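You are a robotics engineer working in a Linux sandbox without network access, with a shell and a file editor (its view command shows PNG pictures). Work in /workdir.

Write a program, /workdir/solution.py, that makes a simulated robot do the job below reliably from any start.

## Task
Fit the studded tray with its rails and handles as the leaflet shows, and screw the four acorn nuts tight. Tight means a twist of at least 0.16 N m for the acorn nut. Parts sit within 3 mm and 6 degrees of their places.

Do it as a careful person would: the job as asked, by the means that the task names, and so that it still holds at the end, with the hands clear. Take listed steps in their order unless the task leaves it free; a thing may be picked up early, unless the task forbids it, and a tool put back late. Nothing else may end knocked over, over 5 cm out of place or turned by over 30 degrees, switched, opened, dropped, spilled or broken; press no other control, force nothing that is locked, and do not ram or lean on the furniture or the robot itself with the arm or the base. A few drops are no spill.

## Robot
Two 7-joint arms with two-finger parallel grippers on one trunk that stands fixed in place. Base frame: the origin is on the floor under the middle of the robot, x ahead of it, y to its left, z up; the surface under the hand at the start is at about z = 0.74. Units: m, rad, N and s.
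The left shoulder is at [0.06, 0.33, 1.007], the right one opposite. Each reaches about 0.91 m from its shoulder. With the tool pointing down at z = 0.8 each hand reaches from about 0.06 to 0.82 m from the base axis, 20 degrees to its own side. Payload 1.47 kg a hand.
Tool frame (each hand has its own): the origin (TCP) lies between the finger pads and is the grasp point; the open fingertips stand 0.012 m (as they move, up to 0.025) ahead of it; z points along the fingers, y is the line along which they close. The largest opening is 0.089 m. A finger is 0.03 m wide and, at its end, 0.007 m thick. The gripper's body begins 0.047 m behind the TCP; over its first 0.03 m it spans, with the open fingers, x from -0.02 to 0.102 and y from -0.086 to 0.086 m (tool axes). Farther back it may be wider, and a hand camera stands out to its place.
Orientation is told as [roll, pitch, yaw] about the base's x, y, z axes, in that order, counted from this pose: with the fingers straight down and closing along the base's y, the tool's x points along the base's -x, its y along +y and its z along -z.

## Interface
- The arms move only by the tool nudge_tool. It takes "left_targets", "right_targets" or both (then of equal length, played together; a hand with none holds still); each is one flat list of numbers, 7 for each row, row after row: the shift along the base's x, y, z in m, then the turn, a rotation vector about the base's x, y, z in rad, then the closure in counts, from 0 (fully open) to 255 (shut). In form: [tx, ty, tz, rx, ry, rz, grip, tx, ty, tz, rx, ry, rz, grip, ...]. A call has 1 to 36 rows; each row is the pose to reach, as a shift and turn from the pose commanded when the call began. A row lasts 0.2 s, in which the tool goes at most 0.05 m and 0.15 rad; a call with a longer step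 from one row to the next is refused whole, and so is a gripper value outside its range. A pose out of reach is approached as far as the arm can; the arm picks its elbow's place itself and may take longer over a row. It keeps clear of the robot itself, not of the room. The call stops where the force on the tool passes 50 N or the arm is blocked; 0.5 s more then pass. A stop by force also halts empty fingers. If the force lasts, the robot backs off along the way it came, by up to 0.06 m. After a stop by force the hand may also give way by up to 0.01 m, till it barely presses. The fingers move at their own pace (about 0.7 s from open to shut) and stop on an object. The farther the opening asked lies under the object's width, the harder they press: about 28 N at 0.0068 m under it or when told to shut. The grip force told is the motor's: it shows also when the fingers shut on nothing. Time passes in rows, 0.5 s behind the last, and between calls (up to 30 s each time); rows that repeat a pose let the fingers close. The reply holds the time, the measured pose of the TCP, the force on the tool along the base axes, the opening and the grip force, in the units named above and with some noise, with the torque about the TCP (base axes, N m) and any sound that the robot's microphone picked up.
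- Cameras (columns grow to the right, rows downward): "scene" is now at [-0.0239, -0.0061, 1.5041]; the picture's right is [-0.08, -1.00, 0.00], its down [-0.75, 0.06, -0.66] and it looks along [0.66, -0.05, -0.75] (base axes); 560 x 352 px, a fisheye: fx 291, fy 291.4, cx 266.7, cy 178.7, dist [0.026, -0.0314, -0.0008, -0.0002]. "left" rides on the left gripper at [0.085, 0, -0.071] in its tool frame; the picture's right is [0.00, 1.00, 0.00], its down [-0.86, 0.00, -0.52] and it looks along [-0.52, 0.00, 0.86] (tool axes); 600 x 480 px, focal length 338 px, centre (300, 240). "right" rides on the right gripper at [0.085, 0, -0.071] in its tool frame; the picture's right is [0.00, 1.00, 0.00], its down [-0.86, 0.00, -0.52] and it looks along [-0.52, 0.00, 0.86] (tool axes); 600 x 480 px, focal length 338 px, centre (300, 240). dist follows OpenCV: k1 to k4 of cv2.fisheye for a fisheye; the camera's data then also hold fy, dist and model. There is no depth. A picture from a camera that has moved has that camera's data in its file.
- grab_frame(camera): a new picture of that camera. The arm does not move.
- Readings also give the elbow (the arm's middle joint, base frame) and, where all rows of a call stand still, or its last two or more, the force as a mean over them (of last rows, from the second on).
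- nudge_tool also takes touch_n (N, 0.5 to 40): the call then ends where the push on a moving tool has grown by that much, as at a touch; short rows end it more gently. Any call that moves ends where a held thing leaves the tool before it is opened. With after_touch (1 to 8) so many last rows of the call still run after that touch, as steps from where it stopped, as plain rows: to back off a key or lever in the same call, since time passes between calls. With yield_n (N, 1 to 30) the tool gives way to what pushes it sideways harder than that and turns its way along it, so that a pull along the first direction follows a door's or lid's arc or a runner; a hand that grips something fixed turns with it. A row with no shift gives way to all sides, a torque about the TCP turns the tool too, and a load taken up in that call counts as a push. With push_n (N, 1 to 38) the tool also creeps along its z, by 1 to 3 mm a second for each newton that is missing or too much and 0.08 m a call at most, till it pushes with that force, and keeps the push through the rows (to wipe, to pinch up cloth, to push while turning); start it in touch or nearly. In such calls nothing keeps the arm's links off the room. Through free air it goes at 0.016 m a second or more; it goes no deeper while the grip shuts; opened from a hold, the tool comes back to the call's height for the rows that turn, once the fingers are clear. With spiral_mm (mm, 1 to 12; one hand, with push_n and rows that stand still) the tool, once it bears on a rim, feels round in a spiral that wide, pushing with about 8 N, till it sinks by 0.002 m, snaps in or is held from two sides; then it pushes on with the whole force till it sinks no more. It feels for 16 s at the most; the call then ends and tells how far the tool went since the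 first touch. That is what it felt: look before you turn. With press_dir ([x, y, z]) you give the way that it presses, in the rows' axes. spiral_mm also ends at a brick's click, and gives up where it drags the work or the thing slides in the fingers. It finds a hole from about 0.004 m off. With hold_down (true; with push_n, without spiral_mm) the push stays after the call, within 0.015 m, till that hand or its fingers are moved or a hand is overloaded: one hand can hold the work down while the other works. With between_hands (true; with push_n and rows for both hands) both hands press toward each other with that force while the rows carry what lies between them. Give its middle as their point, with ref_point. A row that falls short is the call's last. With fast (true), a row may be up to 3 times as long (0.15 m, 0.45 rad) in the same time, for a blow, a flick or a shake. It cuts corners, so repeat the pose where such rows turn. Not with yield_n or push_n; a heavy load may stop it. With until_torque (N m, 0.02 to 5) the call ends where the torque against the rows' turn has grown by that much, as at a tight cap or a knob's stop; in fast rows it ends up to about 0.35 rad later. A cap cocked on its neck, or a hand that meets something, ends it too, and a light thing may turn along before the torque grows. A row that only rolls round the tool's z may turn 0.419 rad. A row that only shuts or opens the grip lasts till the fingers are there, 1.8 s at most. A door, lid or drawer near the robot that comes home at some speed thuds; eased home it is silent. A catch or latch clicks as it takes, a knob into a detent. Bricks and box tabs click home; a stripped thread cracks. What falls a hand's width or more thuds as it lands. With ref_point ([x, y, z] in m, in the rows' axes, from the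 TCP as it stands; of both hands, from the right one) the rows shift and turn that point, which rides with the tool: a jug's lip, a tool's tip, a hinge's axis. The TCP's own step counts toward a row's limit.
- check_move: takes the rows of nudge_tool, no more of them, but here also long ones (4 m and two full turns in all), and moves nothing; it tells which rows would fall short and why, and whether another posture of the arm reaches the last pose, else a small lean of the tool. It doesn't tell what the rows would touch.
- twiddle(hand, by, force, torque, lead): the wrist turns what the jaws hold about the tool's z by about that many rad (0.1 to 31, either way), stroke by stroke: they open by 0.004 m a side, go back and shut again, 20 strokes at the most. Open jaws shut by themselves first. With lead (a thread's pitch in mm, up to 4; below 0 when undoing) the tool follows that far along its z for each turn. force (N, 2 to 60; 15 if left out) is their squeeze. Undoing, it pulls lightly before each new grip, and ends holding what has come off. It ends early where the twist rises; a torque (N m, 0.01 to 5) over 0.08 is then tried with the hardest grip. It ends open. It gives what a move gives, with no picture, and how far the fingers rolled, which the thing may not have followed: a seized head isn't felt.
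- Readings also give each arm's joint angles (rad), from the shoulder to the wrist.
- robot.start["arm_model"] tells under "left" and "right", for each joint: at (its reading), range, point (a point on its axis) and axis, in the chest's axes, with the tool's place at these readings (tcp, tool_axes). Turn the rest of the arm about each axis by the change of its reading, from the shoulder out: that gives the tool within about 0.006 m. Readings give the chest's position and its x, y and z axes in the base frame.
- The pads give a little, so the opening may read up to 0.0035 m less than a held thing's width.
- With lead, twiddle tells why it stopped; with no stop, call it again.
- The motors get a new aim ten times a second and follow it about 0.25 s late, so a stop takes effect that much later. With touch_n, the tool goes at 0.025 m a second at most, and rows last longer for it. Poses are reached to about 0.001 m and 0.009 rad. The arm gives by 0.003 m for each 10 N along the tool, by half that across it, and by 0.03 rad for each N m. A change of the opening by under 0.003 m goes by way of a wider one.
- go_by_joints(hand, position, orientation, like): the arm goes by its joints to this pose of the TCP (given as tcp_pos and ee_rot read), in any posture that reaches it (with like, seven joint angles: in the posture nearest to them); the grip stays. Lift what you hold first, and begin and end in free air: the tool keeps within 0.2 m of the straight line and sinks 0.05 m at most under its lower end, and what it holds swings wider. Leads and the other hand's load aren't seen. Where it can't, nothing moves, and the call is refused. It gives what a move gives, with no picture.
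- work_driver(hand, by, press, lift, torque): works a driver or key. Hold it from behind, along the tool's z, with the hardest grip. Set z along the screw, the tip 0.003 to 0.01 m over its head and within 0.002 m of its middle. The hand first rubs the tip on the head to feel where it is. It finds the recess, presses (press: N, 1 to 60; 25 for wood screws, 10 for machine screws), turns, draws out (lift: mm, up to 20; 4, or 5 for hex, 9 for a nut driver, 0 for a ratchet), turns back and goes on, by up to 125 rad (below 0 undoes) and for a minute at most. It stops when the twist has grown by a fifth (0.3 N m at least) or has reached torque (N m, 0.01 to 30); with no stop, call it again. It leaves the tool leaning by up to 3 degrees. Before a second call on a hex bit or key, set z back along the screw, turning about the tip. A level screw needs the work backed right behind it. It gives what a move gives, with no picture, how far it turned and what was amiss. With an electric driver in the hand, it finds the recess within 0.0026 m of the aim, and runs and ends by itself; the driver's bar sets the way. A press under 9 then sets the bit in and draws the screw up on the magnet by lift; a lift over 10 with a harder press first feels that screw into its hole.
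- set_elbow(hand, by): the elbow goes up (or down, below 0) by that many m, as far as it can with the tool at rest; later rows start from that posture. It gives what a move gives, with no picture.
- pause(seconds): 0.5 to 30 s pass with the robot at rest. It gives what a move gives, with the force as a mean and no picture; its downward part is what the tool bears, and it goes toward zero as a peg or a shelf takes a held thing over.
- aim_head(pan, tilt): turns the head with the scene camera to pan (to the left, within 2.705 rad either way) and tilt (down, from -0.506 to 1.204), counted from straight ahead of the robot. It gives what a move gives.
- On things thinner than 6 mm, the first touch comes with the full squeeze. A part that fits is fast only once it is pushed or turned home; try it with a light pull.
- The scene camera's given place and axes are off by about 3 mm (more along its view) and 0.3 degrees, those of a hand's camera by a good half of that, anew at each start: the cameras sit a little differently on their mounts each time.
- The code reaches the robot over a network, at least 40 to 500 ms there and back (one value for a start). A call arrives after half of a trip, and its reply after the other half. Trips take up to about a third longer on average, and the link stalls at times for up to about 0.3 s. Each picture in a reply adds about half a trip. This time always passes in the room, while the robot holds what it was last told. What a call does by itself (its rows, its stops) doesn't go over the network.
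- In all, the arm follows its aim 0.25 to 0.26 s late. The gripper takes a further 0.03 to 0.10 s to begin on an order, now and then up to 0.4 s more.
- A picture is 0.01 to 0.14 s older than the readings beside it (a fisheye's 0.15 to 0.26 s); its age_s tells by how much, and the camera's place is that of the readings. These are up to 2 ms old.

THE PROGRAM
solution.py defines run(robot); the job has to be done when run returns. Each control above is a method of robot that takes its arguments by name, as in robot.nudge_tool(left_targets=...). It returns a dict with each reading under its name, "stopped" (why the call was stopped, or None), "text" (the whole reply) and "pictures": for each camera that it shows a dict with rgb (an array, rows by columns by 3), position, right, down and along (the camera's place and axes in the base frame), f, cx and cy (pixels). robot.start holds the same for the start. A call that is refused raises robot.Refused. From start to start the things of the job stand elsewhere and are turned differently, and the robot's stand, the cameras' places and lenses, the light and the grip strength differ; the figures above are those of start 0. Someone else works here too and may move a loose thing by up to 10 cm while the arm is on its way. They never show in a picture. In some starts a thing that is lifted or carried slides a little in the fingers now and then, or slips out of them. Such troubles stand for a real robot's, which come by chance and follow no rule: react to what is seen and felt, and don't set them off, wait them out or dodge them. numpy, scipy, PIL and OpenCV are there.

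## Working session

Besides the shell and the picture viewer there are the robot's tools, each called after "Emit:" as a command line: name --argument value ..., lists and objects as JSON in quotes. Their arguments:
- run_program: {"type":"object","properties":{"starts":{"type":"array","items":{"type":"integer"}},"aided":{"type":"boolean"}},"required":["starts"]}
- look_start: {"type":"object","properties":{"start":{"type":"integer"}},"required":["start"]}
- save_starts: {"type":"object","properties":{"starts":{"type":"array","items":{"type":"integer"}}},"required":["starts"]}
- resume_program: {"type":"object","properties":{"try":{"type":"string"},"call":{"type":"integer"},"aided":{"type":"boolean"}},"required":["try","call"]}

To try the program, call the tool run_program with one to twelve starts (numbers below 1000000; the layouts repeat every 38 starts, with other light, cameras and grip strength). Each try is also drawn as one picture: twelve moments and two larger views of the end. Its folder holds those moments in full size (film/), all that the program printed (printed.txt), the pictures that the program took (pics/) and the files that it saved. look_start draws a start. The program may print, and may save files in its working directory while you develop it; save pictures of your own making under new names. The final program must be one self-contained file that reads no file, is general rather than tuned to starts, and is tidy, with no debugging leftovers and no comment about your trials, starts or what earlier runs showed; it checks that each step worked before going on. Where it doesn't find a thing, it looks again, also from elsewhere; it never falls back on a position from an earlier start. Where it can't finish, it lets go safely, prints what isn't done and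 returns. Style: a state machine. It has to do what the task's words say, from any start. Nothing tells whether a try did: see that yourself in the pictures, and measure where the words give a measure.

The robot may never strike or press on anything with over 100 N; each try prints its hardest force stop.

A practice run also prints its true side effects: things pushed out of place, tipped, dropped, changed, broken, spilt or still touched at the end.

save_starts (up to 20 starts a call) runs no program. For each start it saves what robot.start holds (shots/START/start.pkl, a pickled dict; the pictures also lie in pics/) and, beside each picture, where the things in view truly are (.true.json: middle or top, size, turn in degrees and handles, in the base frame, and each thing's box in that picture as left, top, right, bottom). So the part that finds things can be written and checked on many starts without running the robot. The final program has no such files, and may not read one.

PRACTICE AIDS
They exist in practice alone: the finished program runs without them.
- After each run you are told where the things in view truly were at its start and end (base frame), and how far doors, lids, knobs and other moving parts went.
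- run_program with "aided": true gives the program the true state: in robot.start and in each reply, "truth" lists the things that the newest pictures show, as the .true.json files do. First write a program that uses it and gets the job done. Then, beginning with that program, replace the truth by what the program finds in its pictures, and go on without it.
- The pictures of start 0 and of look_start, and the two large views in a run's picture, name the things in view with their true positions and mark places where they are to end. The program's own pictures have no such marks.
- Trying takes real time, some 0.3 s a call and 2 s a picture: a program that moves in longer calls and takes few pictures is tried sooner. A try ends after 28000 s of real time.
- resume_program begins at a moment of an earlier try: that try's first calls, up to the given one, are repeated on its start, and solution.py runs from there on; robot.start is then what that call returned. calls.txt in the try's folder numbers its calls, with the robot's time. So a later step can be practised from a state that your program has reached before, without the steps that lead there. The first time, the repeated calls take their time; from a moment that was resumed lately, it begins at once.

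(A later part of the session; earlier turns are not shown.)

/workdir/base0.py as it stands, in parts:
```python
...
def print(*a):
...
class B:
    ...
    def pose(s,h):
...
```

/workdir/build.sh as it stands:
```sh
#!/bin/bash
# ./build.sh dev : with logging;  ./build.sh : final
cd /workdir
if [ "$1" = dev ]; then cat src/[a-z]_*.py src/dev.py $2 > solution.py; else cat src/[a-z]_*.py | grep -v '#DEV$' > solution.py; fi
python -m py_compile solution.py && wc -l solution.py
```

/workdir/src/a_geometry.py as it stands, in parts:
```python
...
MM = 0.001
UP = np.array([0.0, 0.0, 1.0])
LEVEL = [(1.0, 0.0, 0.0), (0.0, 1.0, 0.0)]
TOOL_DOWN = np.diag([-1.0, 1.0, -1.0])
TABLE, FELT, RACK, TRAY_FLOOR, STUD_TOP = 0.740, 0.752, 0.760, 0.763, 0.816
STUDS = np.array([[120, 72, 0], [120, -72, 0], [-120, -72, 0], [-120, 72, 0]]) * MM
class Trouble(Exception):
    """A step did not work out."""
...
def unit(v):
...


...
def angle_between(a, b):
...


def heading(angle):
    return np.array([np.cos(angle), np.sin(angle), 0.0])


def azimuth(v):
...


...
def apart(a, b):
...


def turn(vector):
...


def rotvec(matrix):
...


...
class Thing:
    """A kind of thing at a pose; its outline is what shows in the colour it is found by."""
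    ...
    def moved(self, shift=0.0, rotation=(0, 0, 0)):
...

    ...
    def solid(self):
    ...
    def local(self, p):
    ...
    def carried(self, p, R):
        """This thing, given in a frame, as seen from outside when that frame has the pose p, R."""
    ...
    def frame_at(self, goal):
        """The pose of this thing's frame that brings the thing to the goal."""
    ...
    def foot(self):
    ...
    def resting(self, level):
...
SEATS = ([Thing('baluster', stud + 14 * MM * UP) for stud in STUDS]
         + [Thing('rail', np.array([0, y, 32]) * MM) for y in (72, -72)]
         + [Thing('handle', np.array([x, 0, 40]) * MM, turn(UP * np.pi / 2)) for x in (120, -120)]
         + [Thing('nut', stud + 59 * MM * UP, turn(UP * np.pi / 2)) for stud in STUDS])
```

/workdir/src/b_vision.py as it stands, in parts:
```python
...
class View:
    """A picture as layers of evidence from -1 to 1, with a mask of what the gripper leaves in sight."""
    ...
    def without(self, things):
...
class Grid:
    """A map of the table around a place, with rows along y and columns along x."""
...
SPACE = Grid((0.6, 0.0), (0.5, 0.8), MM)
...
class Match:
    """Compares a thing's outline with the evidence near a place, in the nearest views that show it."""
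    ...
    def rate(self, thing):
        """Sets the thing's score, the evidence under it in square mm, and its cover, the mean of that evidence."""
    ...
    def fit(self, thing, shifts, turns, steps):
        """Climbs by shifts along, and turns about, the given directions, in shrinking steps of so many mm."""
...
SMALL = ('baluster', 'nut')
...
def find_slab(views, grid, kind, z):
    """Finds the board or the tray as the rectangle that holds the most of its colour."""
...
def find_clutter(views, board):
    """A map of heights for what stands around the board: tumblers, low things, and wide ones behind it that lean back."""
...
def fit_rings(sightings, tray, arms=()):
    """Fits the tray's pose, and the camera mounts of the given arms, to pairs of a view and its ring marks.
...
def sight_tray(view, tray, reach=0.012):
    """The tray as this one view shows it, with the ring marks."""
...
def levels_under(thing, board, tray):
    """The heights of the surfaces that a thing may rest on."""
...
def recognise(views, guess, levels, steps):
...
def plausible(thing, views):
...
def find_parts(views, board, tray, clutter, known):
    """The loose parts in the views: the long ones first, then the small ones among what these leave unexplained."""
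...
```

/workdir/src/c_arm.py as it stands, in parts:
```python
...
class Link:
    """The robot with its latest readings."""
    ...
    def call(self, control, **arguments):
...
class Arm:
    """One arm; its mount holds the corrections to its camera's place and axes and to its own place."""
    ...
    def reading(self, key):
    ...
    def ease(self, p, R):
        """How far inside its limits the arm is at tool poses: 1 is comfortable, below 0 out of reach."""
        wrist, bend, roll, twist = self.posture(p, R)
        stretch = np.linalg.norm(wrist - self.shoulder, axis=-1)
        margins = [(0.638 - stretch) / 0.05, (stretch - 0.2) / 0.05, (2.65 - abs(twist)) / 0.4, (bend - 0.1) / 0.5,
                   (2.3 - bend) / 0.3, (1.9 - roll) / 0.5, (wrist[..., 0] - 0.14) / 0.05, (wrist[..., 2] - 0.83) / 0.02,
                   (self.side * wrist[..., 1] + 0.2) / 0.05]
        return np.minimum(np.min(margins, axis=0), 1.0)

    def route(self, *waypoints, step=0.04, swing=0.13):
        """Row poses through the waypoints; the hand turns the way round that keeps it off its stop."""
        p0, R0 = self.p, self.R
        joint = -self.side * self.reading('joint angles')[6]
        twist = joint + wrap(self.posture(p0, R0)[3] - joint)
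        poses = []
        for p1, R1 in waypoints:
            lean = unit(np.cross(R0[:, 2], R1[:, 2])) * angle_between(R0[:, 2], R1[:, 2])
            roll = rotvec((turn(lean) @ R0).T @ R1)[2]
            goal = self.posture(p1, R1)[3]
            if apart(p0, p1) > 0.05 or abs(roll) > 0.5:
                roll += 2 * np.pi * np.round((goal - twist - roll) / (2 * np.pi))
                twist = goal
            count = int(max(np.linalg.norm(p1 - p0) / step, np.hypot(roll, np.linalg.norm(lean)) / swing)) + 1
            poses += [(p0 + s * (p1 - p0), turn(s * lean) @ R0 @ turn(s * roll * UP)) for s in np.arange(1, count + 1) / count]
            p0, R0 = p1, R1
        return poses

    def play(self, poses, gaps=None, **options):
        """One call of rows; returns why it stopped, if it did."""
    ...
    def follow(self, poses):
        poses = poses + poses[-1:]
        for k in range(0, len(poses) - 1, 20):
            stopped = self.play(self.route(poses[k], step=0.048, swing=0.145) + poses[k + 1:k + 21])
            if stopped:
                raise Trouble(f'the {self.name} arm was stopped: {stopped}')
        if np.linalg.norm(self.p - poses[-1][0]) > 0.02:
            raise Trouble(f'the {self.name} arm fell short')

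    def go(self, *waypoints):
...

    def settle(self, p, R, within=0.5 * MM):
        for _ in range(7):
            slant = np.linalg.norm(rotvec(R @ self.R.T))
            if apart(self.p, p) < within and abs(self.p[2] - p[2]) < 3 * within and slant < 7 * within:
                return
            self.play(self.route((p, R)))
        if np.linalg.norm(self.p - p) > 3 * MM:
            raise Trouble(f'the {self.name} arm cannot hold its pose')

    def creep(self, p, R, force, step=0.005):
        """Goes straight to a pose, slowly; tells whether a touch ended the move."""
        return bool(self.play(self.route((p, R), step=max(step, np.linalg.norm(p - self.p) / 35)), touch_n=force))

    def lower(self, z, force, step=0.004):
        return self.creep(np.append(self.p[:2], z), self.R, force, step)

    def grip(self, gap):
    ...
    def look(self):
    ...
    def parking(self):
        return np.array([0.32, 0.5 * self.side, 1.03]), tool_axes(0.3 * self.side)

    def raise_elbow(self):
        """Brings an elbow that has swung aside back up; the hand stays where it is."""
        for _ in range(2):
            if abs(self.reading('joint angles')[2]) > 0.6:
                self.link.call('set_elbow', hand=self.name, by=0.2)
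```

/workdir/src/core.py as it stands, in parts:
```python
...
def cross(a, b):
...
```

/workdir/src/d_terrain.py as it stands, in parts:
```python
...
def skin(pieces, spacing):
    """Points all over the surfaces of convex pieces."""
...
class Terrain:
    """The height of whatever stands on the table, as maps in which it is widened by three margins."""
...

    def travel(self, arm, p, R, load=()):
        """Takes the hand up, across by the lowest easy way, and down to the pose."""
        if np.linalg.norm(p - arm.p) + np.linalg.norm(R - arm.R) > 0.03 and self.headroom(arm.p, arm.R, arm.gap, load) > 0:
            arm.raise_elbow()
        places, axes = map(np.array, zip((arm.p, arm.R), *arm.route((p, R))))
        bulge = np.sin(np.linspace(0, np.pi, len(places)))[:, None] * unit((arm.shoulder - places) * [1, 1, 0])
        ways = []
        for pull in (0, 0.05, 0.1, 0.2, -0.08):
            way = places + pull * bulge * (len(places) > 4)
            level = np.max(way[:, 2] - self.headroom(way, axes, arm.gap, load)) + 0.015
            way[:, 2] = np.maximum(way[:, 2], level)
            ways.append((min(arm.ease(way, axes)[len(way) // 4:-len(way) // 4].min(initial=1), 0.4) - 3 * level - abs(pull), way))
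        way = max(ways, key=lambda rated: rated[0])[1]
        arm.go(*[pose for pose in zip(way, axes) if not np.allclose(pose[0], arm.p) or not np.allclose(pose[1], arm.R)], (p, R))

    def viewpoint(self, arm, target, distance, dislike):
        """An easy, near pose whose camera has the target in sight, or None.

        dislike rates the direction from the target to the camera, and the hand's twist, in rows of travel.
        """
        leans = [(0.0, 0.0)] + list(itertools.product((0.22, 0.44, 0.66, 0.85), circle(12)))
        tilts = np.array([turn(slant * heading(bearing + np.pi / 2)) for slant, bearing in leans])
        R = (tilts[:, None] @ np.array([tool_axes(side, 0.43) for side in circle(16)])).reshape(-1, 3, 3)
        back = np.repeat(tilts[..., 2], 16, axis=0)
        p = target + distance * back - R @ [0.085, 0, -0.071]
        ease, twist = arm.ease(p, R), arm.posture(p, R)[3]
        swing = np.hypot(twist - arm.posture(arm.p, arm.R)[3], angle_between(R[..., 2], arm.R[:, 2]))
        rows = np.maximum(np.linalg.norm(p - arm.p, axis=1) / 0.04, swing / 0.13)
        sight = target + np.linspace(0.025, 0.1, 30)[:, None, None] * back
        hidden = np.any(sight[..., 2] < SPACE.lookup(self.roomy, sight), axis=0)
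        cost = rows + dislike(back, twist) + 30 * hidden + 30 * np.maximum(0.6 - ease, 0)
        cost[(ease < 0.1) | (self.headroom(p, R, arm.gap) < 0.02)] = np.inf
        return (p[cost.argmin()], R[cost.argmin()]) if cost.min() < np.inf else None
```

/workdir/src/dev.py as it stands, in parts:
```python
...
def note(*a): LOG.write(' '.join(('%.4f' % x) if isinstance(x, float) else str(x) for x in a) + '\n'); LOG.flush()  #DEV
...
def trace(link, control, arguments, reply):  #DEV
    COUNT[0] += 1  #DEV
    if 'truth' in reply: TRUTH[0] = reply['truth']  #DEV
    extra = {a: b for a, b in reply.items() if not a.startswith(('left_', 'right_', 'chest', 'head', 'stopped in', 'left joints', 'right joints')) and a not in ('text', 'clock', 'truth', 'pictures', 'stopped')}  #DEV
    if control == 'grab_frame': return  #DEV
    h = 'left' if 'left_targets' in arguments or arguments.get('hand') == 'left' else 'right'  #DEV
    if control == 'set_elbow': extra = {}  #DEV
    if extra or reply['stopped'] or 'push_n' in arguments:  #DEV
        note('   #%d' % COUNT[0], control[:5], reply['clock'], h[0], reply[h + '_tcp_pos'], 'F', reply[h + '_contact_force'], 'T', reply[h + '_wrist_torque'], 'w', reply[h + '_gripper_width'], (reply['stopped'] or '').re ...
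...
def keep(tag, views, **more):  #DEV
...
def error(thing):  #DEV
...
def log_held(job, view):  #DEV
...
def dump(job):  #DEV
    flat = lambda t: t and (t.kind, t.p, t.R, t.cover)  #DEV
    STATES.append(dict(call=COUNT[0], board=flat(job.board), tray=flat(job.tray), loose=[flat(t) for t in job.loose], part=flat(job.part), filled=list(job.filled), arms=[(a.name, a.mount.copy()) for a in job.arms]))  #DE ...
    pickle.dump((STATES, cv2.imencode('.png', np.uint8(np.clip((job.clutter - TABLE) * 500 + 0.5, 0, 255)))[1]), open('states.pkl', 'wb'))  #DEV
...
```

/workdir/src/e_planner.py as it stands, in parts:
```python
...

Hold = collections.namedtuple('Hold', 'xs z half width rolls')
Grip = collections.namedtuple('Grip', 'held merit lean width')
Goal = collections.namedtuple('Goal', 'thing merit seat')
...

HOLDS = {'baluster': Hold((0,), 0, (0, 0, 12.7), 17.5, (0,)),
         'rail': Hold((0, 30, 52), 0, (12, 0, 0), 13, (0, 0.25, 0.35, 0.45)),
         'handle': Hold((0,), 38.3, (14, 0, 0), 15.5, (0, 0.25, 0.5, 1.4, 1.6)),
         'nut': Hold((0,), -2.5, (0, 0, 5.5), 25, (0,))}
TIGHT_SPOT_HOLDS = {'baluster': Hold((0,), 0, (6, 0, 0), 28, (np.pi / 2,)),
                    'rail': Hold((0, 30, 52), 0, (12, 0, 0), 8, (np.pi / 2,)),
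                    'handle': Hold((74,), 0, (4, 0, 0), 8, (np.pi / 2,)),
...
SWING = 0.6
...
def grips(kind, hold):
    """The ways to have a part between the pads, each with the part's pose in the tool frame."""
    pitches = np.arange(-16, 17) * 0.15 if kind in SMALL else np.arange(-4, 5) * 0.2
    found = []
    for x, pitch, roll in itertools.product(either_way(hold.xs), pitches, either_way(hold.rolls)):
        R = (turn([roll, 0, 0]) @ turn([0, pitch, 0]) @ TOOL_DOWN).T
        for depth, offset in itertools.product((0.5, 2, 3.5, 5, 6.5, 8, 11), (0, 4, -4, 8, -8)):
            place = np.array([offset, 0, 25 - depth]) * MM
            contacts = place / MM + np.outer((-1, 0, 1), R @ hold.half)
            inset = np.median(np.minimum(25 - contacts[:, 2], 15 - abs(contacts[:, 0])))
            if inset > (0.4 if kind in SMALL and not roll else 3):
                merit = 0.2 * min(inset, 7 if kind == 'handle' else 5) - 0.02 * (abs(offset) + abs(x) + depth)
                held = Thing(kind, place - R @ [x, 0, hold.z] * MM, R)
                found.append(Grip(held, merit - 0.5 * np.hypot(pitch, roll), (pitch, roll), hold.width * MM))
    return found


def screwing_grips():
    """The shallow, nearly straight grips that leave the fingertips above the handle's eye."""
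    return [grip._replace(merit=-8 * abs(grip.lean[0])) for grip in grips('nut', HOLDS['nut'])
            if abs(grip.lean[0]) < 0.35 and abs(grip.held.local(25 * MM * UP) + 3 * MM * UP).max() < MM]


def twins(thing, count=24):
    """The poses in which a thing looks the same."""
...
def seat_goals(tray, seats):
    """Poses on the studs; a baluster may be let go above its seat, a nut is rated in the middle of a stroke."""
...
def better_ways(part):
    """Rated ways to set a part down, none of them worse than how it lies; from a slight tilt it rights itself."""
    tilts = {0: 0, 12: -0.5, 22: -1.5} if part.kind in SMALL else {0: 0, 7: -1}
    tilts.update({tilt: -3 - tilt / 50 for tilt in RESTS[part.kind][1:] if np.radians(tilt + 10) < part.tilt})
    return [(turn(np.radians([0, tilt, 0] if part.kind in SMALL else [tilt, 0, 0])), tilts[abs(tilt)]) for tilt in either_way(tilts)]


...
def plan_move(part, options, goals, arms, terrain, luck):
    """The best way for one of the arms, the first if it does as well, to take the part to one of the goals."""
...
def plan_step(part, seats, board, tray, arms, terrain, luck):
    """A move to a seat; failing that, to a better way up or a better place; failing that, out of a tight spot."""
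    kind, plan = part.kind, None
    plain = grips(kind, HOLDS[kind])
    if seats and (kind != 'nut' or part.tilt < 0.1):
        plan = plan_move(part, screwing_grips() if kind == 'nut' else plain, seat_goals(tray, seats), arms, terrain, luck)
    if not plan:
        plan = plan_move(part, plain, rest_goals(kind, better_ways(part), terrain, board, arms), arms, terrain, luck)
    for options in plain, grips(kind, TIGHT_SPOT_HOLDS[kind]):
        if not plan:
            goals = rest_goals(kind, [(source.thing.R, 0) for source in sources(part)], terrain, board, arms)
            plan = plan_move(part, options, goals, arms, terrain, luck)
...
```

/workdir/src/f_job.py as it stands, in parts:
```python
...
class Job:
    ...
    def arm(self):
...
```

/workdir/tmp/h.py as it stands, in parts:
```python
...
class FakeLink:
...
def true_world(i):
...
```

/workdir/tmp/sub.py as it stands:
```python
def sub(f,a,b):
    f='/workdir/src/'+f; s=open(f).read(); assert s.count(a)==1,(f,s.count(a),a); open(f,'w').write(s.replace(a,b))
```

```bash
cd /workdir; cp -r src tmp/src_017; python - <<'E'
exec(open('/workdir/tmp/sub.py').read())
sub('a_geometry.py','''def heading(angle):''','''def lean(a, b):
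    """The shortest rotation from one direction to another."""
    return unit(np.cross(a, b)) * angle_between(a, b)


def heading(angle):''')
sub('c_arm.py','''            lean = unit(np.cross(R0[:, 2], R1[:, 2])) * angle_between(R0[:, 2], R1[:, 2])
            roll = rotvec((turn(lean) @ R0).T @ R1)[2]''','''            tip = lean(R0[:, 2], R1[:, 2])
            roll = rotvec((turn(tip) @ R0).T @ R1)[2]''')
sub('c_arm.py',"np.linalg.norm(lean)) / swing","np.linalg.norm(tip)) / swing")
sub('c_arm.py',"turn(s * lean) @ R0","turn(s * tip) @ R0")
sub('c_arm.py',"(bend - 0.1) / 0.5","(bend - 0.2) / 0.5")
sub('c_arm.py','''        poses = poses + poses[-1:]
        for k in range(0, len(poses) - 1, 20):
            stopped = self.play(self.route(poses[k], step=0.048, swing=0.145) + poses[k + 1:k + 21])
            if stopped:
                raise Trouble(f'the {self.name} arm was stopped: {stopped}')
        if np.linalg.norm(self.p - poses[-1][0]) > 0.02:
            raise Trouble(f'the {self.name} arm fell short')
''','''        for k in range(0, len(poses), 20):
            lead = self.route(poses[k], step=0.048, swing=0.145)
            stopped = 'it is far off its way' if len(lead) > 6 else self.play(lead + (poses + poses[-1:])[k + 1:k + 21])
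            if stopped:
                raise Trouble(f'the {self.name} arm was stopped: {stopped}')
        if np.linalg.norm(self.p - poses[-1][0]) > 0.02:
            raise Trouble(f'the {self.name} arm fell short')
''')
sub('c_arm.py','''    def settle(self, p, R, within=0.5 * MM):
        for _ in range(7):''','''    def settle(self, p, R, within=0.7 * MM):
        for _ in range(4):''')
sub('c_arm.py','''    def lower(self, z, force, step=0.004):
        return self.creep(np.append(self.p[:2], z), self.R, force, step)
''','''    def lower(self, z):
        return self.creep(np.append(self.p[:2], z), self.R, 2.5)

    def press(self, poses):
        """Presses lightly down while passing over the poses; returns how far the hand sank."""
        z = self.p[2]
        self.play([(np.append(p[:2], z), R) for p, R in poses], push_n=4, press_dir=[0, 0, -1])
        return z - self.p[2]
''')
sub('c_arm.py',"def creep(self, p, R, force, step=0.005):","def creep(self, p, R, force):")
sub('c_arm.py',"step=max(step, np.linalg.norm(p - self.p) / 35)","step=max(0.005, np.linalg.norm(p - self.p) / 35)")
sub('c_arm.py',"np.array([0.32, 0.5 * self.side, 1.03])","np.array([0.46, 0.55 * self.side, 1.03])")
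sub('c_arm.py','''        """Brings an elbow that has swung aside back up; the hand stays where it is."""
        for _ in range(2):
            if abs(self.reading('joint angles')[2]) > 0.6:
                self.link.call('set_elbow', hand=self.name, by=0.2)
''','''        """Brings an elbow that has swung aside back up; an arm that has swung right over starts again from its parking pose."""
        for _ in range(2):
            if abs(self.reading('joint angles')[2]) > 0.6:
                self.link.call('set_elbow', hand=self.name, by=0.2)
        joints = self.reading('joint angles')
        if abs(joints[2]) > 1.5 or abs(joints[4]) > 2.3 or joints[5] < 0:
            note('  UNTANGLE', joints)  #DEV
            p, R = self.parking
            self.play(self.route((np.append(self.p[:2], max(self.p[2], p[2])), self.R)))
            self.link.call('go_by_joints', hand=self.name, position=p.tolist(), like=[0, 0.2, 0, 1.7, 0, 1.4, 0],
                           orientation=Rotation.from_matrix(R @ TOOL_DOWN).as_euler('xyz').tolist())
''')
s=open('/workdir/src/d_terrain.py').read(); a=s.index('    def travel('); b=s.index('    def viewpoint(')
s=s[:a]+'''    def travel(self, arm, p, R, load=()):
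        """Takes the hand up, across by the lowest easy way, leaning or upright, and down to the pose."""
        if np.linalg.norm(p - arm.p) + np.linalg.norm(R - arm.R) < 0.03:
            return
        headroom = self.headroom(arm.p, arm.R, arm.gap, load)
        if headroom < 0:
            arm.go((arm.p + (0.015 - headroom) * UP, arm.R))
        arm.raise_elbow()
        direct = arm.route((p, R), step=0.01, swing=0.03)
        middle, slant = direct[len(direct) // 2]
        upright = arm.route((middle, turn(lean(slant[:, 2], -UP)) @ slant), (p, R), step=0.01, swing=0.03)
        ways = []
        for route, pull in itertools.product((direct, upright), (0, 0.05, 0.1, 0.2, -0.08)):
            places, axes = map(np.array, zip((arm.p, arm.R), *route))
            if len(places) > 12:
                places += pull * np.sin(np.linspace(0, np.pi, len(places)))[:, None] * unit((arm.shoulder - places) * [1, 1, 0])
            level = np.max(places[:, 2] - self.headroom(places, axes, arm.gap, load)) + 0.015
            places[:, 2] = np.maximum(places[:, 2], level)
            ease = np.minimum(arm.ease(places, axes), 0.4)
            ways.append((ease.min() + ease.mean() - 3 * level - abs(pull) - 0.003 * len(places), list(zip(places, axes))))
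        way = max(ways, key=lambda rated: rated[0])[1]
        rise = [way[0]] * 2 * bool(way[0][0][2] > arm.p[2] + 0.002)
        descent = [way[-1], (p, R)] * bool(way[-1][0][2] > p[2] + 0.002)
        arm.go(*rise, *way[:0:-4][::-1], *descent)

'''+s[b:]
open('/workdir/src/d_terrain.py','w').write(s)
sub('e_planner.py',"'rail': Hold((0, 30, 52), 0, (12, 0, 0), 13,","'rail': Hold((0, 30, 52), 0, (6, 0, 0), 13,")
sub('e_planner.py',"'rail': Hold((0, 30, 52), 0, (12, 0, 0), 8,","'rail': Hold((0, 30, 52), 0, (6, 0, 0), 8,")
sub('e_planner.py',"38.3, (14, 0, 0)","38.3, (6, 0, 0)")
sub('e_planner.py','''def screwing_grips():
    """The shallow, nearly straight grips that leave the fingertips above the handle's eye."""
    return [grip._replace(merit=-8 * abs(grip.lean[0])) for grip in grips('nut', HOLDS['nut'])
''','''def fitting_grips(kind):
    """The grips to fit a part in: a rail flat on the pads, a nut nearly straight and with the fingertips above its foot."""
    if kind != 'nut':
        return [grip for grip in grips(kind, HOLDS[kind]) if kind != 'rail' or not grip.lean[1]]
    return [grip._replace(merit=-8 * abs(grip.lean[0])) for grip in grips(kind, HOLDS[kind])
''')
sub('e_planner.py',"screwing_grips() if kind == 'nut' else plain, seat_goals","fitting_grips(kind), seat_goals")
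E
cat > tmp/t10.py <<'E'
exec(open('/workdir/tmp/h.py').read())
L=FakeLink(); arms=[Arm(L,'left'),Arm(L,'right')]
for i in eval(sys.argv[1]):
    b,tr,parts,H=true_world(i); done=[0,1,2,3]; out=[]; t0=time.time(); parts=[p for p in parts if p.kind!='baluster']; kind='rail'
    for part in sorted([p for p in parts if p.kind==kind],key=lambda p:p.p[0]):
        parts.remove(part); s='%.3f'%part.p[0]
        for step in range(4):
            ter=Terrain(H,[b,tr]+parts+[SEATS[k].carried(tr.p,tr.R) for k in done])
            seats=[k for k,x in enumerate(SEATS) if x.kind==kind and k not in done]
            pl=plan_step(part,seats,b,tr,arms,ter,0.01)
            if pl is None: s+=' FAIL'; done.append(seats[0]); break
            s+=':%s p%.1f r%.2f x%d'%(pl.arm.name[0],*pl.grip.lean,pl.grip.held.p[0]*1000)
            if pl.goal.seat is not None: done.append(pl.goal.seat); break
            t=pl.goal.thing; s+='>(%.2f %.2f %d)'%(*t.p[:2],np.degrees(t.tilt)); part=Thing(kind,t.p,turn(UP*azimuth(t.R[:,0]))).resting(FELT)
        else: s+=' LOOP'; done.append(seats[0])
        out.append(s)
    print(i,'%.0fs'%(time.time()-t0),'  '.join(out),flush=True)
E
export OMP_NUM_THREADS=1; (python tmp/t10.py "range(0,38,2)" > tmp/a.txt &  python tmp/t10.py "range(1,38,2)" > tmp/b.txt; wait); sort -n tmp/a.txt tmp/b.txt | sed -e 's/ p0.0//g' -e 's/ r0.00//g' -e 's/ x0//g'
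```

```text
0 5s 0.733:r p0.4  0.777 FAIL
1 2s 0.683:l  0.727:l p0.4
2 1s 0.683:l p-0.2  0.727:l p0.6 x-4
3 3s 0.733:l p0.4  0.777 FAIL
4 4s 0.733:l p0.4  0.777 FAIL
5 1s 0.683:r  0.727:r p0.4
6 3s 0.737:l p-0.4 x8  0.781 FAIL
7 1s 0.624:l p0.2  0.668:r
8 1s 0.633:l  0.677:l
9 4s 0.733:l p0.4  0.777 FAIL
10 1s 0.683:l p-0.2  0.727:l p0.4
11 1s 0.583:l  0.627:l
12 1s 0.633:l p-0.2  0.677:r
13 1s 0.633:l  0.677:l
14 5s 0.783 FAIL  0.827 FAIL
15 1s 0.583:l  0.627:l
16 1s 0.633:l p0.2  0.677:r
17 1s 0.583:l  0.627:l
18 4s 0.733:l p0.4  0.777 FAIL
19 6s 0.783 FAIL  0.827 FAIL
20 5s 0.785 FAIL  0.829 FAIL
21 1s 0.683:l  0.727:l p0.4
22 5s 0.783 FAIL  0.827 FAIL
23 1s 0.583:l  0.627:l p-0.2
24 1s 0.620:l  0.664:l
25 1s 0.630:l p0.2  0.674:r
26 1s 0.583:l  0.627:l
27 1s 0.633:l  0.677:l
28 1s 0.633:l  0.677:l p0.4
29 1s 0.633:l  0.677:l p0.4
30 1s 0.683:l  0.727:l p0.4
31 1s 0.583:l  0.627:l
32 1s 0.583:l  0.627:l
33 4s 0.733:l p0.4  0.777 FAIL
34 1s 0.583:l  0.627:l
35 1s 0.583:l  0.627:l
36 4s 0.733:r p0.4  0.777 FAIL
37 1s 0.628:l  0.672:l
```

```bash
cd /workdir; python - <<'E'
exec(open('/workdir/tmp/sub.py').read())
sub('e_planner.py',"tilts = {0: 0, 12: -0.5, 22: -1.5} if part.kind in SMALL else {0: 0, 7: -1}","tilts = {'rail': {0: 0, 14: -0.3, 22: -0.4}, 'handle': {0: 0, 7: -1}}.get(part.kind, {0: 0, 12: -0.5, 22: -1.5})")
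E
export OMP_NUM_THREADS=1; (python tmp/t10.py "[0,3,4,6,9,14]" > tmp/a.txt &  python tmp/t10.py "[18,19,20,22,33,36]" > tmp/b.txt; wait); sort -n tmp/a.txt tmp/b.txt | sed -e 's/ p0.0//g' -e 's/ r0.00//g' -e 's/ x0//g'
```

```text
0 6s 0.733:r p0.4  0.777:r r0.45>(0.46 0.06 21) FAIL
3 4s 0.733:l p0.4  0.777:l r0.35>(0.66 0.00 21) FAIL
4 4s 0.733:l p0.4  0.777:l r-0.35>(0.57 -0.12 21) FAIL
6 4s 0.737:l p-0.4 x8  0.781:l r-0.35 x8>(0.59 -0.09 21) FAIL
9 4s 0.733:l p0.4  0.777:l r-0.35>(0.57 -0.11 21) FAIL
14 7s 0.783:r r0.35>(0.73 -0.10 21) FAIL  0.827:r r-0.45>(0.73 -0.10 21) FAIL
18 6s 0.733:l p0.4  0.777:l r0.35>(0.46 -0.08 21) FAIL
19 7s 0.783:l r-0.35>(0.51 0.12 21) FAIL  0.827:l r-0.45>(0.51 0.07 21) FAIL
20 7s 0.785:l r-0.45>(0.51 0.19 21) FAIL  0.829:l r-0.45 x34>(0.51 0.19 21) FAIL
22 7s 0.783:r r0.35>(0.51 -0.23 21) FAIL  0.827:r r-0.45>(0.51 -0.23 21) FAIL
33 4s 0.733:l p0.4  0.777:l r0.35>(0.46 0.17 21) FAIL
36 4s 0.733:l p0.6 x-4  0.777:r r0.45>(0.46 0.15 21) FAIL
```

```bash
cd /workdir; python - <<'E'
exec(open('/workdir/tmp/sub.py').read())
sub('e_planner.py',"'xs z half width rolls'","'xs z half inset width rolls'")
s=open('/workdir/src/e_planner.py').read(); a=s.index('HOLDS = {'); b=s.index('SWING =')
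s=s[:a]+'''HOLDS = {'baluster': Hold((0,), 0, (0, 0, 12.7), 0.4, 17.5, (0,)),
         'rail': Hold((0, 30, 52), 0, (6, 0, 0), 1.5, 13, (0, 0.25, 0.35, 0.45)),
         'handle': Hold((0,), 38.3, (6, 0, 0), 3, 15.5, (0, 0.25, 0.5, 1.4, 1.6)),
         'nut': Hold((0,), -2.5, (0, 0, 5.5), 0.4, 25, (0,))}
TIGHT_SPOT_HOLDS = {'baluster': Hold((0,), 0, (6, 0, 0), 3, 28, (np.pi / 2,)),
                    'rail': Hold((0, 30, 52), 0, (6, 0, 0), 3, 8, (np.pi / 2,)),
                    'handle': Hold((74,), 0, (4, 0, 0), 3, 8, (np.pi / 2,)),
                    'nut': Hold((0,), -1, (0, 0, 0), 3, 29, (0.4, 0.8, 1.2))}
'''+s[b:]
s=s.replace("if inset > (0.4 if kind in SMALL and not roll else 3):","if inset > (3 if roll else hold.inset):")
open('/workdir/src/e_planner.py','w').write(s)
E
export OMP_NUM_THREADS=1; (python tmp/t10.py "[0,3,4,6,9,14]" > tmp/a.txt &  python tmp/t10.py "[18,19,20,22,33,36]" > tmp/b.txt; wait); sort -n tmp/a.txt tmp/b.txt | sed -e 's/ p0.0//g' -e 's/ r0.00//g' -e 's/ x0//g'
```

```text
0 4s 0.733:r p0.4  0.777:r r-0.45>(0.46 0.06 21):l
3 2s 0.733:l p0.4  0.777:l r0.35>(0.66 0.00 21):l
4 2s 0.733:l p0.4  0.777:l r-0.35>(0.57 -0.12 21):l
6 1s 0.737:l p-0.4 x8  0.781:l r-0.35 x8>(0.59 -0.09 21):l x8
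9 2s 0.733:l p0.4  0.777:l r-0.35>(0.57 -0.11 21):l x4
14 3s 0.783:r r-0.35>(0.73 -0.10 21):r  0.827:r r-0.45>(0.73 -0.10 21):r
18 4s 0.733:l p0.4  0.777:l r0.35>(0.46 -0.08 21):l
19 3s 0.783:l r0.35>(0.51 0.12 21):l  0.827:l r-0.45>(0.51 0.02 21):l
20 2s 0.785:l r-0.45>(0.51 0.19 21):l  0.829:l r-0.45 x34>(0.51 0.19 21):l x34
22 2s 0.783:r r-0.35>(0.51 -0.23 21):r  0.827:r r0.45>(0.51 -0.23 21):r
33 2s 0.733:l p0.4  0.777:l r0.35>(0.46 0.12 21):l
36 2s 0.733:r p0.4  0.777:r r0.45>(0.46 0.15 21):l
```

```bash
cd /workdir; cat > src/f_job.py <<'E'


# ---------------------------------------------------------------- the job

SURVEY = [(0.3, (0, 0.4)), (0.25, (0.4, 0)), (0.2, (0, 0)), (0.25, (-0.45, 0)), (0.25, (0, -0.45)), (0, (0, 0.2))]
HEAD_POSES = [(0.0, 0.95), (0.3, 0.8), (-0.3, 1.1)]
SPIRAL = [0.67 * MM * k ** 0.5 * heading(3 * k ** 0.5) for k in range(1, 43)]
BACK_OFF, THREAD, NUT_GAP = 25 * MM, 6.5 * MM, 31 * MM
TIGHT = 0.24
PATIENCE = 15


class Job:
    """A state machine: each state is a method that does one step, checks it and returns the next state."""

    def __init__(self, robot):
        self.link = Link(robot)
        self.arms = [Arm(self.link, 'left'), Arm(self.link, 'right')]
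        self.board = self.tray = self.part = self.plan = self.held = None
        self.clutter = np.full(SPACE.size[::-1], TABLE, np.float32)
        self.loose, self.filled, self.unchecked, self.slack = [], set(), set(), set()
        self.surveys, self.setbacks, self.calibrated, self.stale = 0, collections.Counter(), False, True

    def run(self, state=None):
        state = state or self.choose
        while state:
            note('==', state.__name__, self.link.state['clock'], self.arm.name)  #DEV
            try:
                state = state()
            except Trouble as trouble:
                print(f'{state.__name__}: {trouble}')
                note('!!!!', state.__name__, trouble)  #DEV
                self.setbacks[self.due] += 1
                state = self.recover if self.setbacks[self.due] < PATIENCE + 4 else self.finish
            dump(self)  #DEV

    # ------------------------------------------------------------ what is known

    @property
    def arm(self):
        return self.arms[0]

    @property
    def unfinished(self):
        return [seat.kind for k, seat in enumerate(SEATS) if k not in self.filled or k in self.slack]

    @property
    def due(self):
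        """The kind of part that the leaflet asks for next."""
        return next(iter(self.unfinished), None)

    def seated(self, seats):
        return [SEATS[k].carried(self.tray.p, self.tray.R) for k in seats]

    def others(self):
        """All parts but the one that is being dealt with."""
        return [part for part in self.loose if part is not self.part] + self.seated(self.filled)

    def terrain(self, parts=None):
        parts = self.loose + self.seated(self.filled) if parts is None else parts
        return Terrain(self.clutter, [thing for thing in (self.board, self.tray) if thing] + parts)

    def plan_part(self):
        seats = [k for k, seat in enumerate(SEATS) if seat.kind == self.part.kind == self.due and k not in self.filled]
        luck = 0.01 + 0.1 * self.setbacks[self.due]
        return plan_step(self.part, seats, self.board, self.tray, self.arms, self.terrain(self.others()), luck)

    # ------------------------------------------------------------ moves that several states share

    def park(self, arm):
        self.terrain().travel(arm, *arm.parking)

    def use(self, arm):
        if arm is not self.arm:
            self.park(self.arm)
            self.arms.reverse()

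    def backed_off(self, p, R):
        """For a hand's pose: the place a little back along the fingers, and the one over that, above all things."""
        back = p - BACK_OFF * R[:, 2]
        return back, back + max(0.005 - self.terrain().headroom(back, R, Arm.OPEN), 0.01) * UP

    def withdraw(self):
        self.arm.go(*[(place, self.arm.R) for place in self.backed_off(self.arm.p, self.arm.R)])

    def reach(self, p, R, gap):
        """Brings the open fingers from above to a pose, feeling their way."""
        self.arm.grip(gap)
        for place, within in (self.backed_off(p, R)[0], 1.2 * MM), (p, 0.7 * MM):
            if self.arm.creep(place, R, 3) and np.linalg.norm(self.arm.p - place) > 3 * MM:
                raise Trouble('something is in the way of the fingers')
            self.arm.settle(place, R, within)

    def let_go(self):
        self.arm.grip(self.plan.gap)
        self.held = None
        self.withdraw()

    def work_down(self, way, enough, lowest):
        """Presses the part down till the hand rests low enough or gets to its lowest; while it hangs, it follows the way."""
        arm, sank = self.arm, np.inf
        while arm.p[2] > lowest and (sank > MM or arm.p[2] > enough):
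            if sank > MM:
                poses = [(arm.p, arm.R)] * min(int((arm.p[2] - lowest) / (3 * MM)) + 2, 14)
            elif way:
                poses, way = way[:6], way[6:]
            else:
                raise Trouble(f'the {self.held.kind} does not go onto its stud')
            sank = arm.press(poses)
            note('  press', len(way), 'sank %.1f over %.1f' % (sank / MM, (arm.p[2] - lowest) / MM), np.round((arm.p - self.held.frame_at(self.plan.goal.thing)[0])[:2] / MM, 1), arm.reading('contact_force'))  #DEV
            if not arm.holding:
                raise Trouble(f'the {self.held.kind} has left the fingers')

    def see(self, terrain, target, distance, dislike):
        """A list with a view of the target, empty if the hand has no place to see it from."""
        self.arm.gap = Arm.OPEN
        pose = terrain.viewpoint(self.arm, target, distance, dislike)
        if pose is None:
            return []
        terrain.travel(self.arm, *pose)
        return [self.arm.look()]

    def see_around(self, targets, distance, slant):
        """Views of the targets, each from another side."""
        views, sides, terrain = [], [], self.terrain()

        def dislike(back, _):
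            nearest = np.min([angle_between(back, side) for side in sides + [-UP]], axis=0)
            return 50 * abs(angle_between(back, UP) - slant) + 80 * np.maximum(1.4 * slant - nearest, 0)

        for target in targets:
            views += self.see(terrain, target, distance, dislike)
            sides += [unit(view.position - target) for view in views[-1:]]
        return views

    def track_tray(self, views):
        """Checks the tray's pose in the views, and takes it anew from more views if it has shifted."""
        for more in (0, 3):
            views = views + self.see_around([self.tray.p + 0.04 * (-1) ** k * self.tray.R[:, 0] for k in range(more)], 0.23, 0.3)
            sightings = [(view, *sight_tray(view.without(self.seated(self.filled)), self.tray)) for view in views]
            sightings = [sighting for sighting in sightings if sighting[1].score >= 15]
            if sightings:
                tray = fit_rings([(view, marks) for view, _, marks in sightings], sightings[0][1])
                shift = np.linalg.norm(self.tray.local(STUDS @ tray.R.T + tray.p) - STUDS, axis=1).max()
                note('  tray', more, len(sightings), tray.score, tray.cover, 'shift %.2f' % (shift / MM), error(tray))  #DEV
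                if tray.score >= 30 and tray.cover >= 6 and (more or shift < 0.6 * MM):
                    self.tray = tray if more else self.tray
                    return
        self.stale = True
        raise Trouble('the tray is not where it was')

    # ------------------------------------------------------------ states

    def choose(self):
        """Takes up the next part that is due or, if none can be got at, one that lies in its way."""
        if self.setbacks[self.due] > PATIENCE:
            return self.finish
        if self.stale or self.unchecked or self.slack:
            return self.survey if self.stale else self.confirm if self.unchecked else self.return_to_nut
        if not self.due:
            return self.finish
        wanted = [part for part in self.loose if part.kind == self.due]
        near = [part for part in self.loose if part not in wanted and any(apart(part.p, one.p) < 0.1 for one in wanted)]
        for self.part in wanted + near:
            plan = self.plan_part()
            if plan:
                self.use(plan.arm)
                return self.inspect
        self.stale = True
        raise Trouble(f'no hand can get at a {self.due}' if wanted else f'no loose {self.due} is in sight')

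    def survey(self):
        """Finds the board, the tray, the things around them and the loose parts; each survey looks from other places."""
        self.surveys += 1
        for arm in self.arms:
            self.park(arm)
        pan, tilt = HEAD_POSES[(self.surveys - 1) % len(HEAD_POSES)]
        self.link.call('aim_head', pan=pan, tilt=tilt)
        scene = View(self.link.call('grab_frame', camera='scene')['pictures']['scene'])
        board = find_slab([scene], Grid((0.6, 0), (0.45, 0.7), 5 * MM), 'board', FELT)
        note('  board', board.cover, board.p)  #DEV
        if board.cover < 0.15:
            raise Trouble('the board is not in sight')
        views, sightings, terrain = [], [], self.terrain()
        for arm in list(self.arms):
            self.use(arm)
            for y, (ahead, aside) in SURVEY:
                wish = turn(UP * (self.surveys - 1)) @ unit([ahead, aside * arm.side, 1])
                views += self.see(terrain, board.p + [0, y * arm.side, 0], 0.38, lambda back, _: 100 * angle_between(back, wish))
            tray = find_slab(views, Grid(board.p, (0.24, 0.4), 4 * MM), 'tray', TRAY_FLOOR)
            for k, wish in enumerate(() if self.calibrated else np.linspace(-2, 2, 6) * arm.side):
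                for view in self.see(terrain, tray.p + 0.05 * (-1) ** k * tray.R[:, 0], 0.23, lambda back, twist:
                                     30 * abs(twist - wish) + 30 * abs(angle_between(back, UP) - 0.44 * (k % 3 == 1))):
                    sightings.append((view, sight_tray(view, tray)[1]))
        keep('survey', views)  #DEV
        if self.calibrated:
            self.tray = min(twins(tray), key=lambda twin: np.linalg.norm(twin.R - self.tray.R))
            self.track_tray([])
        else:
            self.calibrate(sightings, tray)
        for view in views:
            view.place(view.arm.mount)
        self.board = Match(views, board, 0.02, len(views)).fit(board, LEVEL, [UP], (4, 2, 1, 0.5))
        self.board.R = self.board.R @ turn(UP * np.pi * (self.board.R[0, 0] < 0))
        self.clutter = find_clutter(views, self.board)
        self.loose = find_parts(views, self.board, self.tray, self.clutter, self.seated(self.filled))
        self.loose.sort(key=lambda part: (part.cover < 0.3, -round(part.tilt), part.p[0] if part.kind == 'rail' else -part.p[1]))
        for part in self.loose: note('  found', part.kind, round(np.degrees(part.tilt)), '%.2f' % part.cover, part.p, error(part))  #DEV
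        self.stale = False
        return self.choose

    def calibrate(self, sightings, tray):
        """Finds how the cameras sit on the hands, from close views of the tray."""
        tray = fit_rings(sightings, tray, self.arms)
        note('  calibrated', tray.score, sum(len(marks) for _, marks in sightings), error(tray), *[arm.mount * 1000 for arm in self.arms])  #DEV
        if tray.score < max(200, 0.8 * sum(len(marks) for _, marks in sightings)):
            for arm in self.arms:
                arm.mount = np.zeros(9)
            raise Trouble('the cameras do not agree on the tray')
        self.tray, self.calibrated = tray, True

    def inspect(self):
        """Looks at the part from close by, to tell what it is and just how it lies."""
        guess = self.part
        reach = {'rail': 0.07, 'handle': 0.03}.get(guess.kind, 0)
        views = self.see_around([guess.p + k * reach * guess.R[:, 0] for k in (1, 0, -1)], 0.2, 0.7 if guess.kind in SMALL else 0.45)
        views = [view.without(self.others()) for view in views]
        part = recognise(views, guess, levels_under(guess, self.board, self.tray), (1.5, 0.7, 0.3))
        note('  seen', part.kind, round(np.degrees(part.tilt)), '%.2f' % part.cover, part.p, error(part), 'moved %.1f' % (apart(part.p, guess.p) / MM), len(views))  #DEV
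        keep('inspect', views, part=(part.kind, part.p, part.R))  #DEV
        self.loose.remove(guess)
        if len(views) < 2 or part.cover < 0.35 or not plausible(part, views):
            self.stale = sum(other.kind == guess.kind for other in self.loose) < self.unfinished.count(guess.kind)
            raise Trouble(f'the {guess.kind} is not where it was')
        self.part = part
        self.loose.insert(0, part)
        self.plan = self.plan_part() if part.kind == guess.kind and apart(part.p, guess.p) < 0.015 else None
        if not self.plan:
            self.setbacks[self.due] += 0.5
            return self.choose
        note('  plan', self.plan.arm.name, '%.2f' % self.plan.merit, 'gap', self.plan.gap, 'lean', np.array(self.plan.grip.lean), 'held', self.plan.grip.held.p / MM, 'seat', self.plan.goal.seat, self.plan.goal.thing.p, round(np.degrees(self.plan.goal.thing.tilt)))  #DEV
        return self.pick

    def pick(self):
        """Takes a last look from above the part, goes down round it and grips it."""
        plan, part = self.plan, self.part
        self.use(plan.arm)
        arm, (p, R) = plan.arm, plan.grip.held.frame_at(plan.source)
        self.terrain().travel(arm, self.backed_off(p, R)[1], R)
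        view = arm.look().without(self.others())
        keep('hover', [view], part=(part.kind, part.p, part.R))  #DEV
        now = Match([view], part, 0.015).fit(part, LEVEL, [], (2, 1, 0.5))
        note('  hover %.2f' % now.cover, (now.p - part.p) @ R / MM, 'pose', arm.reading('joint angles'), 'ease %.2f' % arm.ease(p, R))  #DEV
        if now.cover < 0.2 or apart(now.p, part.p) > 3 * MM:
            raise Trouble(f'the {part.kind} has moved')
        self.reach(p, R, plan.gap)
        shift = (p - arm.p) @ arm.R * [1, 0, 1]
        arm.grip(max(plan.grip.width - 0.011, 0))
        note('  gripped', arm.width, 'shift', shift / MM, arm.reading('contact_force'), arm.reading('grip_force'))  #DEV
        if abs(arm.width - plan.grip.width) > 1 * MM + 0.13 * plan.grip.width:
            raise Trouble(f'the fingers did not get the {part.kind}')
        self.loose.remove(part)
        self.held = plan.grip.held.moved(shift)
        return self.carry

    def carry(self):
        """Brings the part above its goal and, before it is fitted, looks whether it still lies in the fingers as it did."""
        arm, goal = self.arm, self.plan.goal
        p, R = self.held.frame_at(goal.thing)
        rise = 0.025 if goal.seat is None else STUD_TOP + 0.015 - goal.thing.foot
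        self.terrain().travel(arm, p + rise * UP, R, [skin(self.held.solid(), 8 * MM)])
        if not arm.holding:
            raise Trouble(f'the {self.held.kind} has left the fingers')
        if goal.seat is None:
            return self.set_down
        part, view = self.held.carried(arm.p, arm.R), arm.look()
        keep('held', [view], part=(self.held.kind, self.held.p, self.held.R))  #DEV
        log_held(self, view)  #DEV
        if Match([view], part, 0.015).rate(part).cover < 0.2:
            raise Trouble(f'the {part.kind} has slid in the fingers')
        return self.start_nut if part.kind == 'nut' else self.slide_on

    def set_down(self):
        """Lowers the part till it touches, and lets go."""
        arm, goal = self.arm, self.plan.goal.thing
        arm.lower(self.held.frame_at(goal)[0][2] - 0.03)
        part = self.held.carried(arm.p, arm.R)
        note('  set down', (part.p - goal.p) / MM, arm.width)  #DEV
        self.loose.insert(0, part if part.tilt > 0.5 or part.kind not in SMALL else Thing(part.kind, part.p))
        self.setbacks[self.due] += 0.4
        self.let_go()
        return self.choose

    def slide_on(self):
        """Slides a baluster, rail or handle down its studs and lets it go there."""
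        arm, goal, kind = self.arm, self.plan.goal, self.held.kind
        p, R = self.held.frame_at(goal.thing)
        top = p[2] + STUD_TOP - goal.thing.foot
        arm.settle(np.append(p[:2], top + 0.005), R)
        way = [(p + step, turn(0.012 * np.sin(k) * (kind != 'baluster') * UP) @ R) for k, step in enumerate(SPIRAL)]
        if kind == 'baluster':
            self.work_down(way, top - 0.02, p[2])
        else:
            self.work_down(way, p[2] + 3 * MM, p[2] - 5 * MM)
            if arm.p[2] < p[2] - 4 * MM:
                raise Trouble(f'the {kind} finds nothing to rest on')
        self.filled.add(goal.seat)
        self.unchecked.add(goal.seat)
        self.let_go()
        return self.choose

    def start_nut(self):
        """Lands the nut a little aside on its stud's tip, and slides it over till it drops onto the thread."""
        arm, goal = self.arm, self.plan.goal
        p, R = self.held.frame_at(goal.thing.moved(0, SWING * UP))
        top = p[2] + STUD_TOP - goal.thing.foot
        arm.settle(np.append(p[:2], top + 0.004) + 5 * MM * R[:, 1], R)
        self.work_down([], np.inf, top - 0.008)
        if arm.p[2] < top - 0.007:
            raise Trouble('the nut does not meet its stud')
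        way = [p + k * MM * R[:, 1] for k in (4, 3, 2, 1, 0, 0)] + [p + step for step in SPIRAL]
        self.work_down([(place, R) for place in way], arm.p[2] - 1.3 * MM, top - 0.012)
        self.filled.add(goal.seat)
        self.slack.add(goal.seat)
        self.held = None
        return self.screw

    def return_to_nut(self):
        """Puts the open fingers round a nut that is on its stud but not tight."""
        seat = min(self.slack)
        nut, = self.seated([seat])
        self.plan = plan_move(nut, fitting_grips('nut'), seat_goals(self.tray, [seat]), self.arms, self.terrain(), 0.3)
        if not self.plan:
            raise Trouble('no hand can get at the nut on its stud')
        self.use(self.plan.arm)
        p, R = self.plan.grip.held.frame_at(self.plan.goal.thing.moved(THREAD / 2 * UP))
        self.terrain().travel(self.arm, self.backed_off(p, R)[1], R)
        self.reach(p, R, self.plan.gap)
        return self.screw

    def screw(self):
        """Turns the nut in strokes that stay clear of the handle's leg, till it stops the wrist twice running."""
        arm, grip, goal, stops = self.arm, self.plan.grip, self.plan.goal, 0
        middle, nut = grip.held.frame_at(goal.thing)[1], grip.held.carried(arm.p, arm.R)
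        lift = min(nut.p[2] - goal.thing.p[2], THREAD)

        def swing(R):
            return rotvec(R @ middle.T)[2]

        def arc(p, R, end, rows):
            turns = [turn((end - swing(R)) * k / rows * UP) for k in range(1, rows + 1)]
            return [(p + (R - T @ R) @ grip.held.p, T @ R) for T in turns]

        for stroke in range(60):
            start = arm.p, arm.R
            if stroke or not arm.holding:
                arm.play([start] + arc(*start, SWING, 3), [NUT_GAP] * 4, fast=True)
                place = np.append(nut.p[:2], goal.thing.p[2] + max(lift - 0.25 * MM * stroke, 0.5 * MM))
                start = grip.held.frame_at(Thing('nut', place, turn(SWING * UP) @ goal.thing.R))
            stopped = arm.play([start] * 2 + arc(*start, -SWING, 9), [arm.gap] + [grip.width - 0.011] * 10, until_torque=TIGHT)
            note('  stroke', stroke, '%.2f' % swing(arm.R), np.round((grip.held.carried(arm.p, arm.R).p - goal.thing.p) / MM, 1), arm.reading('contact_force'), arm.reading('wrist_torque'), arm.width, self.link.state['clock']) if stroke % 8 == 0 or stopped else 0  #DEV
            if not arm.holding or stopped and 'torque' not in stopped:
                raise Trouble(f'the stroke went wrong: {stopped or "the nut is gone"}')
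            stops = stops + 1 if stopped else 0
            if stops >= 2 and swing(arm.R) > -SWING / 2:
                overtighten(self, arc, swing)  #DEV
                self.slack.remove(goal.seat)
                self.unchecked.add(goal.seat)
                self.let_go()
                return self.choose
        raise Trouble('the nut does not get tight')

    def confirm(self):
        """Looks whether a part sits on its seat and the tray is still in place."""
        seat = min(self.unchecked)
        views = self.see_around([(self.seated([seat])[0].p + self.tray.p) / 2] * 2, 0.23, 0.45)
        self.track_tray(views)
        part = self.seated([seat])[0].moved(THREAD / 2 * UP * (seat in self.slack))
        Match(views, part, 0.015).rate(part)
        log_confirm(self, views, seat, part)  #DEV
        self.unchecked.remove(seat)
        if part.cover < 0.25:
            self.filled.remove(seat)
            self.slack.discard(seat)
            self.stale = True
            raise Trouble(f'the {part.kind} is not on its seat')
        return self.choose

    def recover(self):
        """Puts back what the hand still holds, or else frees the hand and notes what has to be looked at again."""
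        arm, goal = self.arm, self.plan and self.plan.goal
        if self.held:
            self.stale = True
            if not arm.holding and goal.seat is not None and apart(self.held.carried(arm.p, arm.R).p, goal.thing.p) < 0.015:
                self.filled.add(goal.seat)
                self.unchecked.add(goal.seat)
                self.slack.update([goal.seat] if self.held.kind == 'nut' else [])
            elif arm.holding and goal.thing is not self.plan.source:
                self.plan = self.plan._replace(goal=Goal(self.plan.source, 0, None))
                return self.carry
            elif arm.holding:
                arm.lower(TABLE + 0.02)
        self.held = None
        self.unchecked |= self.slack
        self.loose.sort(key=lambda part: part is self.part)
        if arm.gap < Arm.OPEN:
            arm.grip(arm.width + 8 * MM)
            self.withdraw()
        return self.choose

    def finish(self):
        """Takes the hands away and tells what is left to do."""
        for arm in self.arms:
            with contextlib.suppress(Trouble):
                self.park(arm)
        left = collections.Counter(self.unfinished)
        print('Not done: ' + ', '.join(f'{count} x {kind}' for kind, count in left.items()) if left else 'The tray is done.')


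def run(robot):
    Job(robot).run()
E
python - <<'E'
s=open('/workdir/src/dev.py').read()
s=s.replace("'head', 'stopped in',","'head', 'stops so far', 'stopped in',").replace("if extra or reply['stopped'] or 'push_n' in arguments:","if extra or reply['stopped'] and not ('touch_n' in arguments or 'until_torque' in arguments):")
s=s.replace("part=flat(job.part), filled=list(job.filled),","filled=set(job.filled), slack=set(job.slack), unchecked=set(job.unchecked), stale=job.stale, clock=job.link.state['clock'],")
s+='''def log_confirm(job, views, seat, part):  #DEV
    empty = [Match(views, t, 0.015).rate(t).cover for t in job.seated([k for k, x in enumerate(SEATS) if x.kind == part.kind and k not in job.filled])]  #DEV
    note('  confirm', part.kind, seat, '%.2f' % part.cover, error(part), 'empty', np.round(empty, 2))  #DEV
    keep('confirm', views, part=(part.kind, part.p, part.R))  #DEV
def overtighten(job, arc, swing): pass  #DEV
'''
open('/workdir/src/dev.py','w').write(s)
E
cat > tmp/x3.py <<'E'
def overtighten(job, arc, swing):
    arm = job.arm; shut = arm.gap
    def show(tag): note('  OVER', tag, '%.2f' % swing(arm.R), arm.reading('wrist_torque'), arm.width, job.link.state['stopped'])
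    if len(job.filled) < 12 or round(job.tray.p[1] * 100) % 2: return
    for k in range(3):
        arm.play([(arm.p, arm.R)] + arc(arm.p, arm.R, SWING, 3), [NUT_GAP] * 4, fast=True)
        arm.grip(0); show('gripped')
        for j in range(8):
            arm.play(arc(arm.p, arm.R, swing(arm.R) - 0.13, 1) * 3); show(j)
E
./build.sh dev tmp/x3.py
```

```text
1478 solution.py
```

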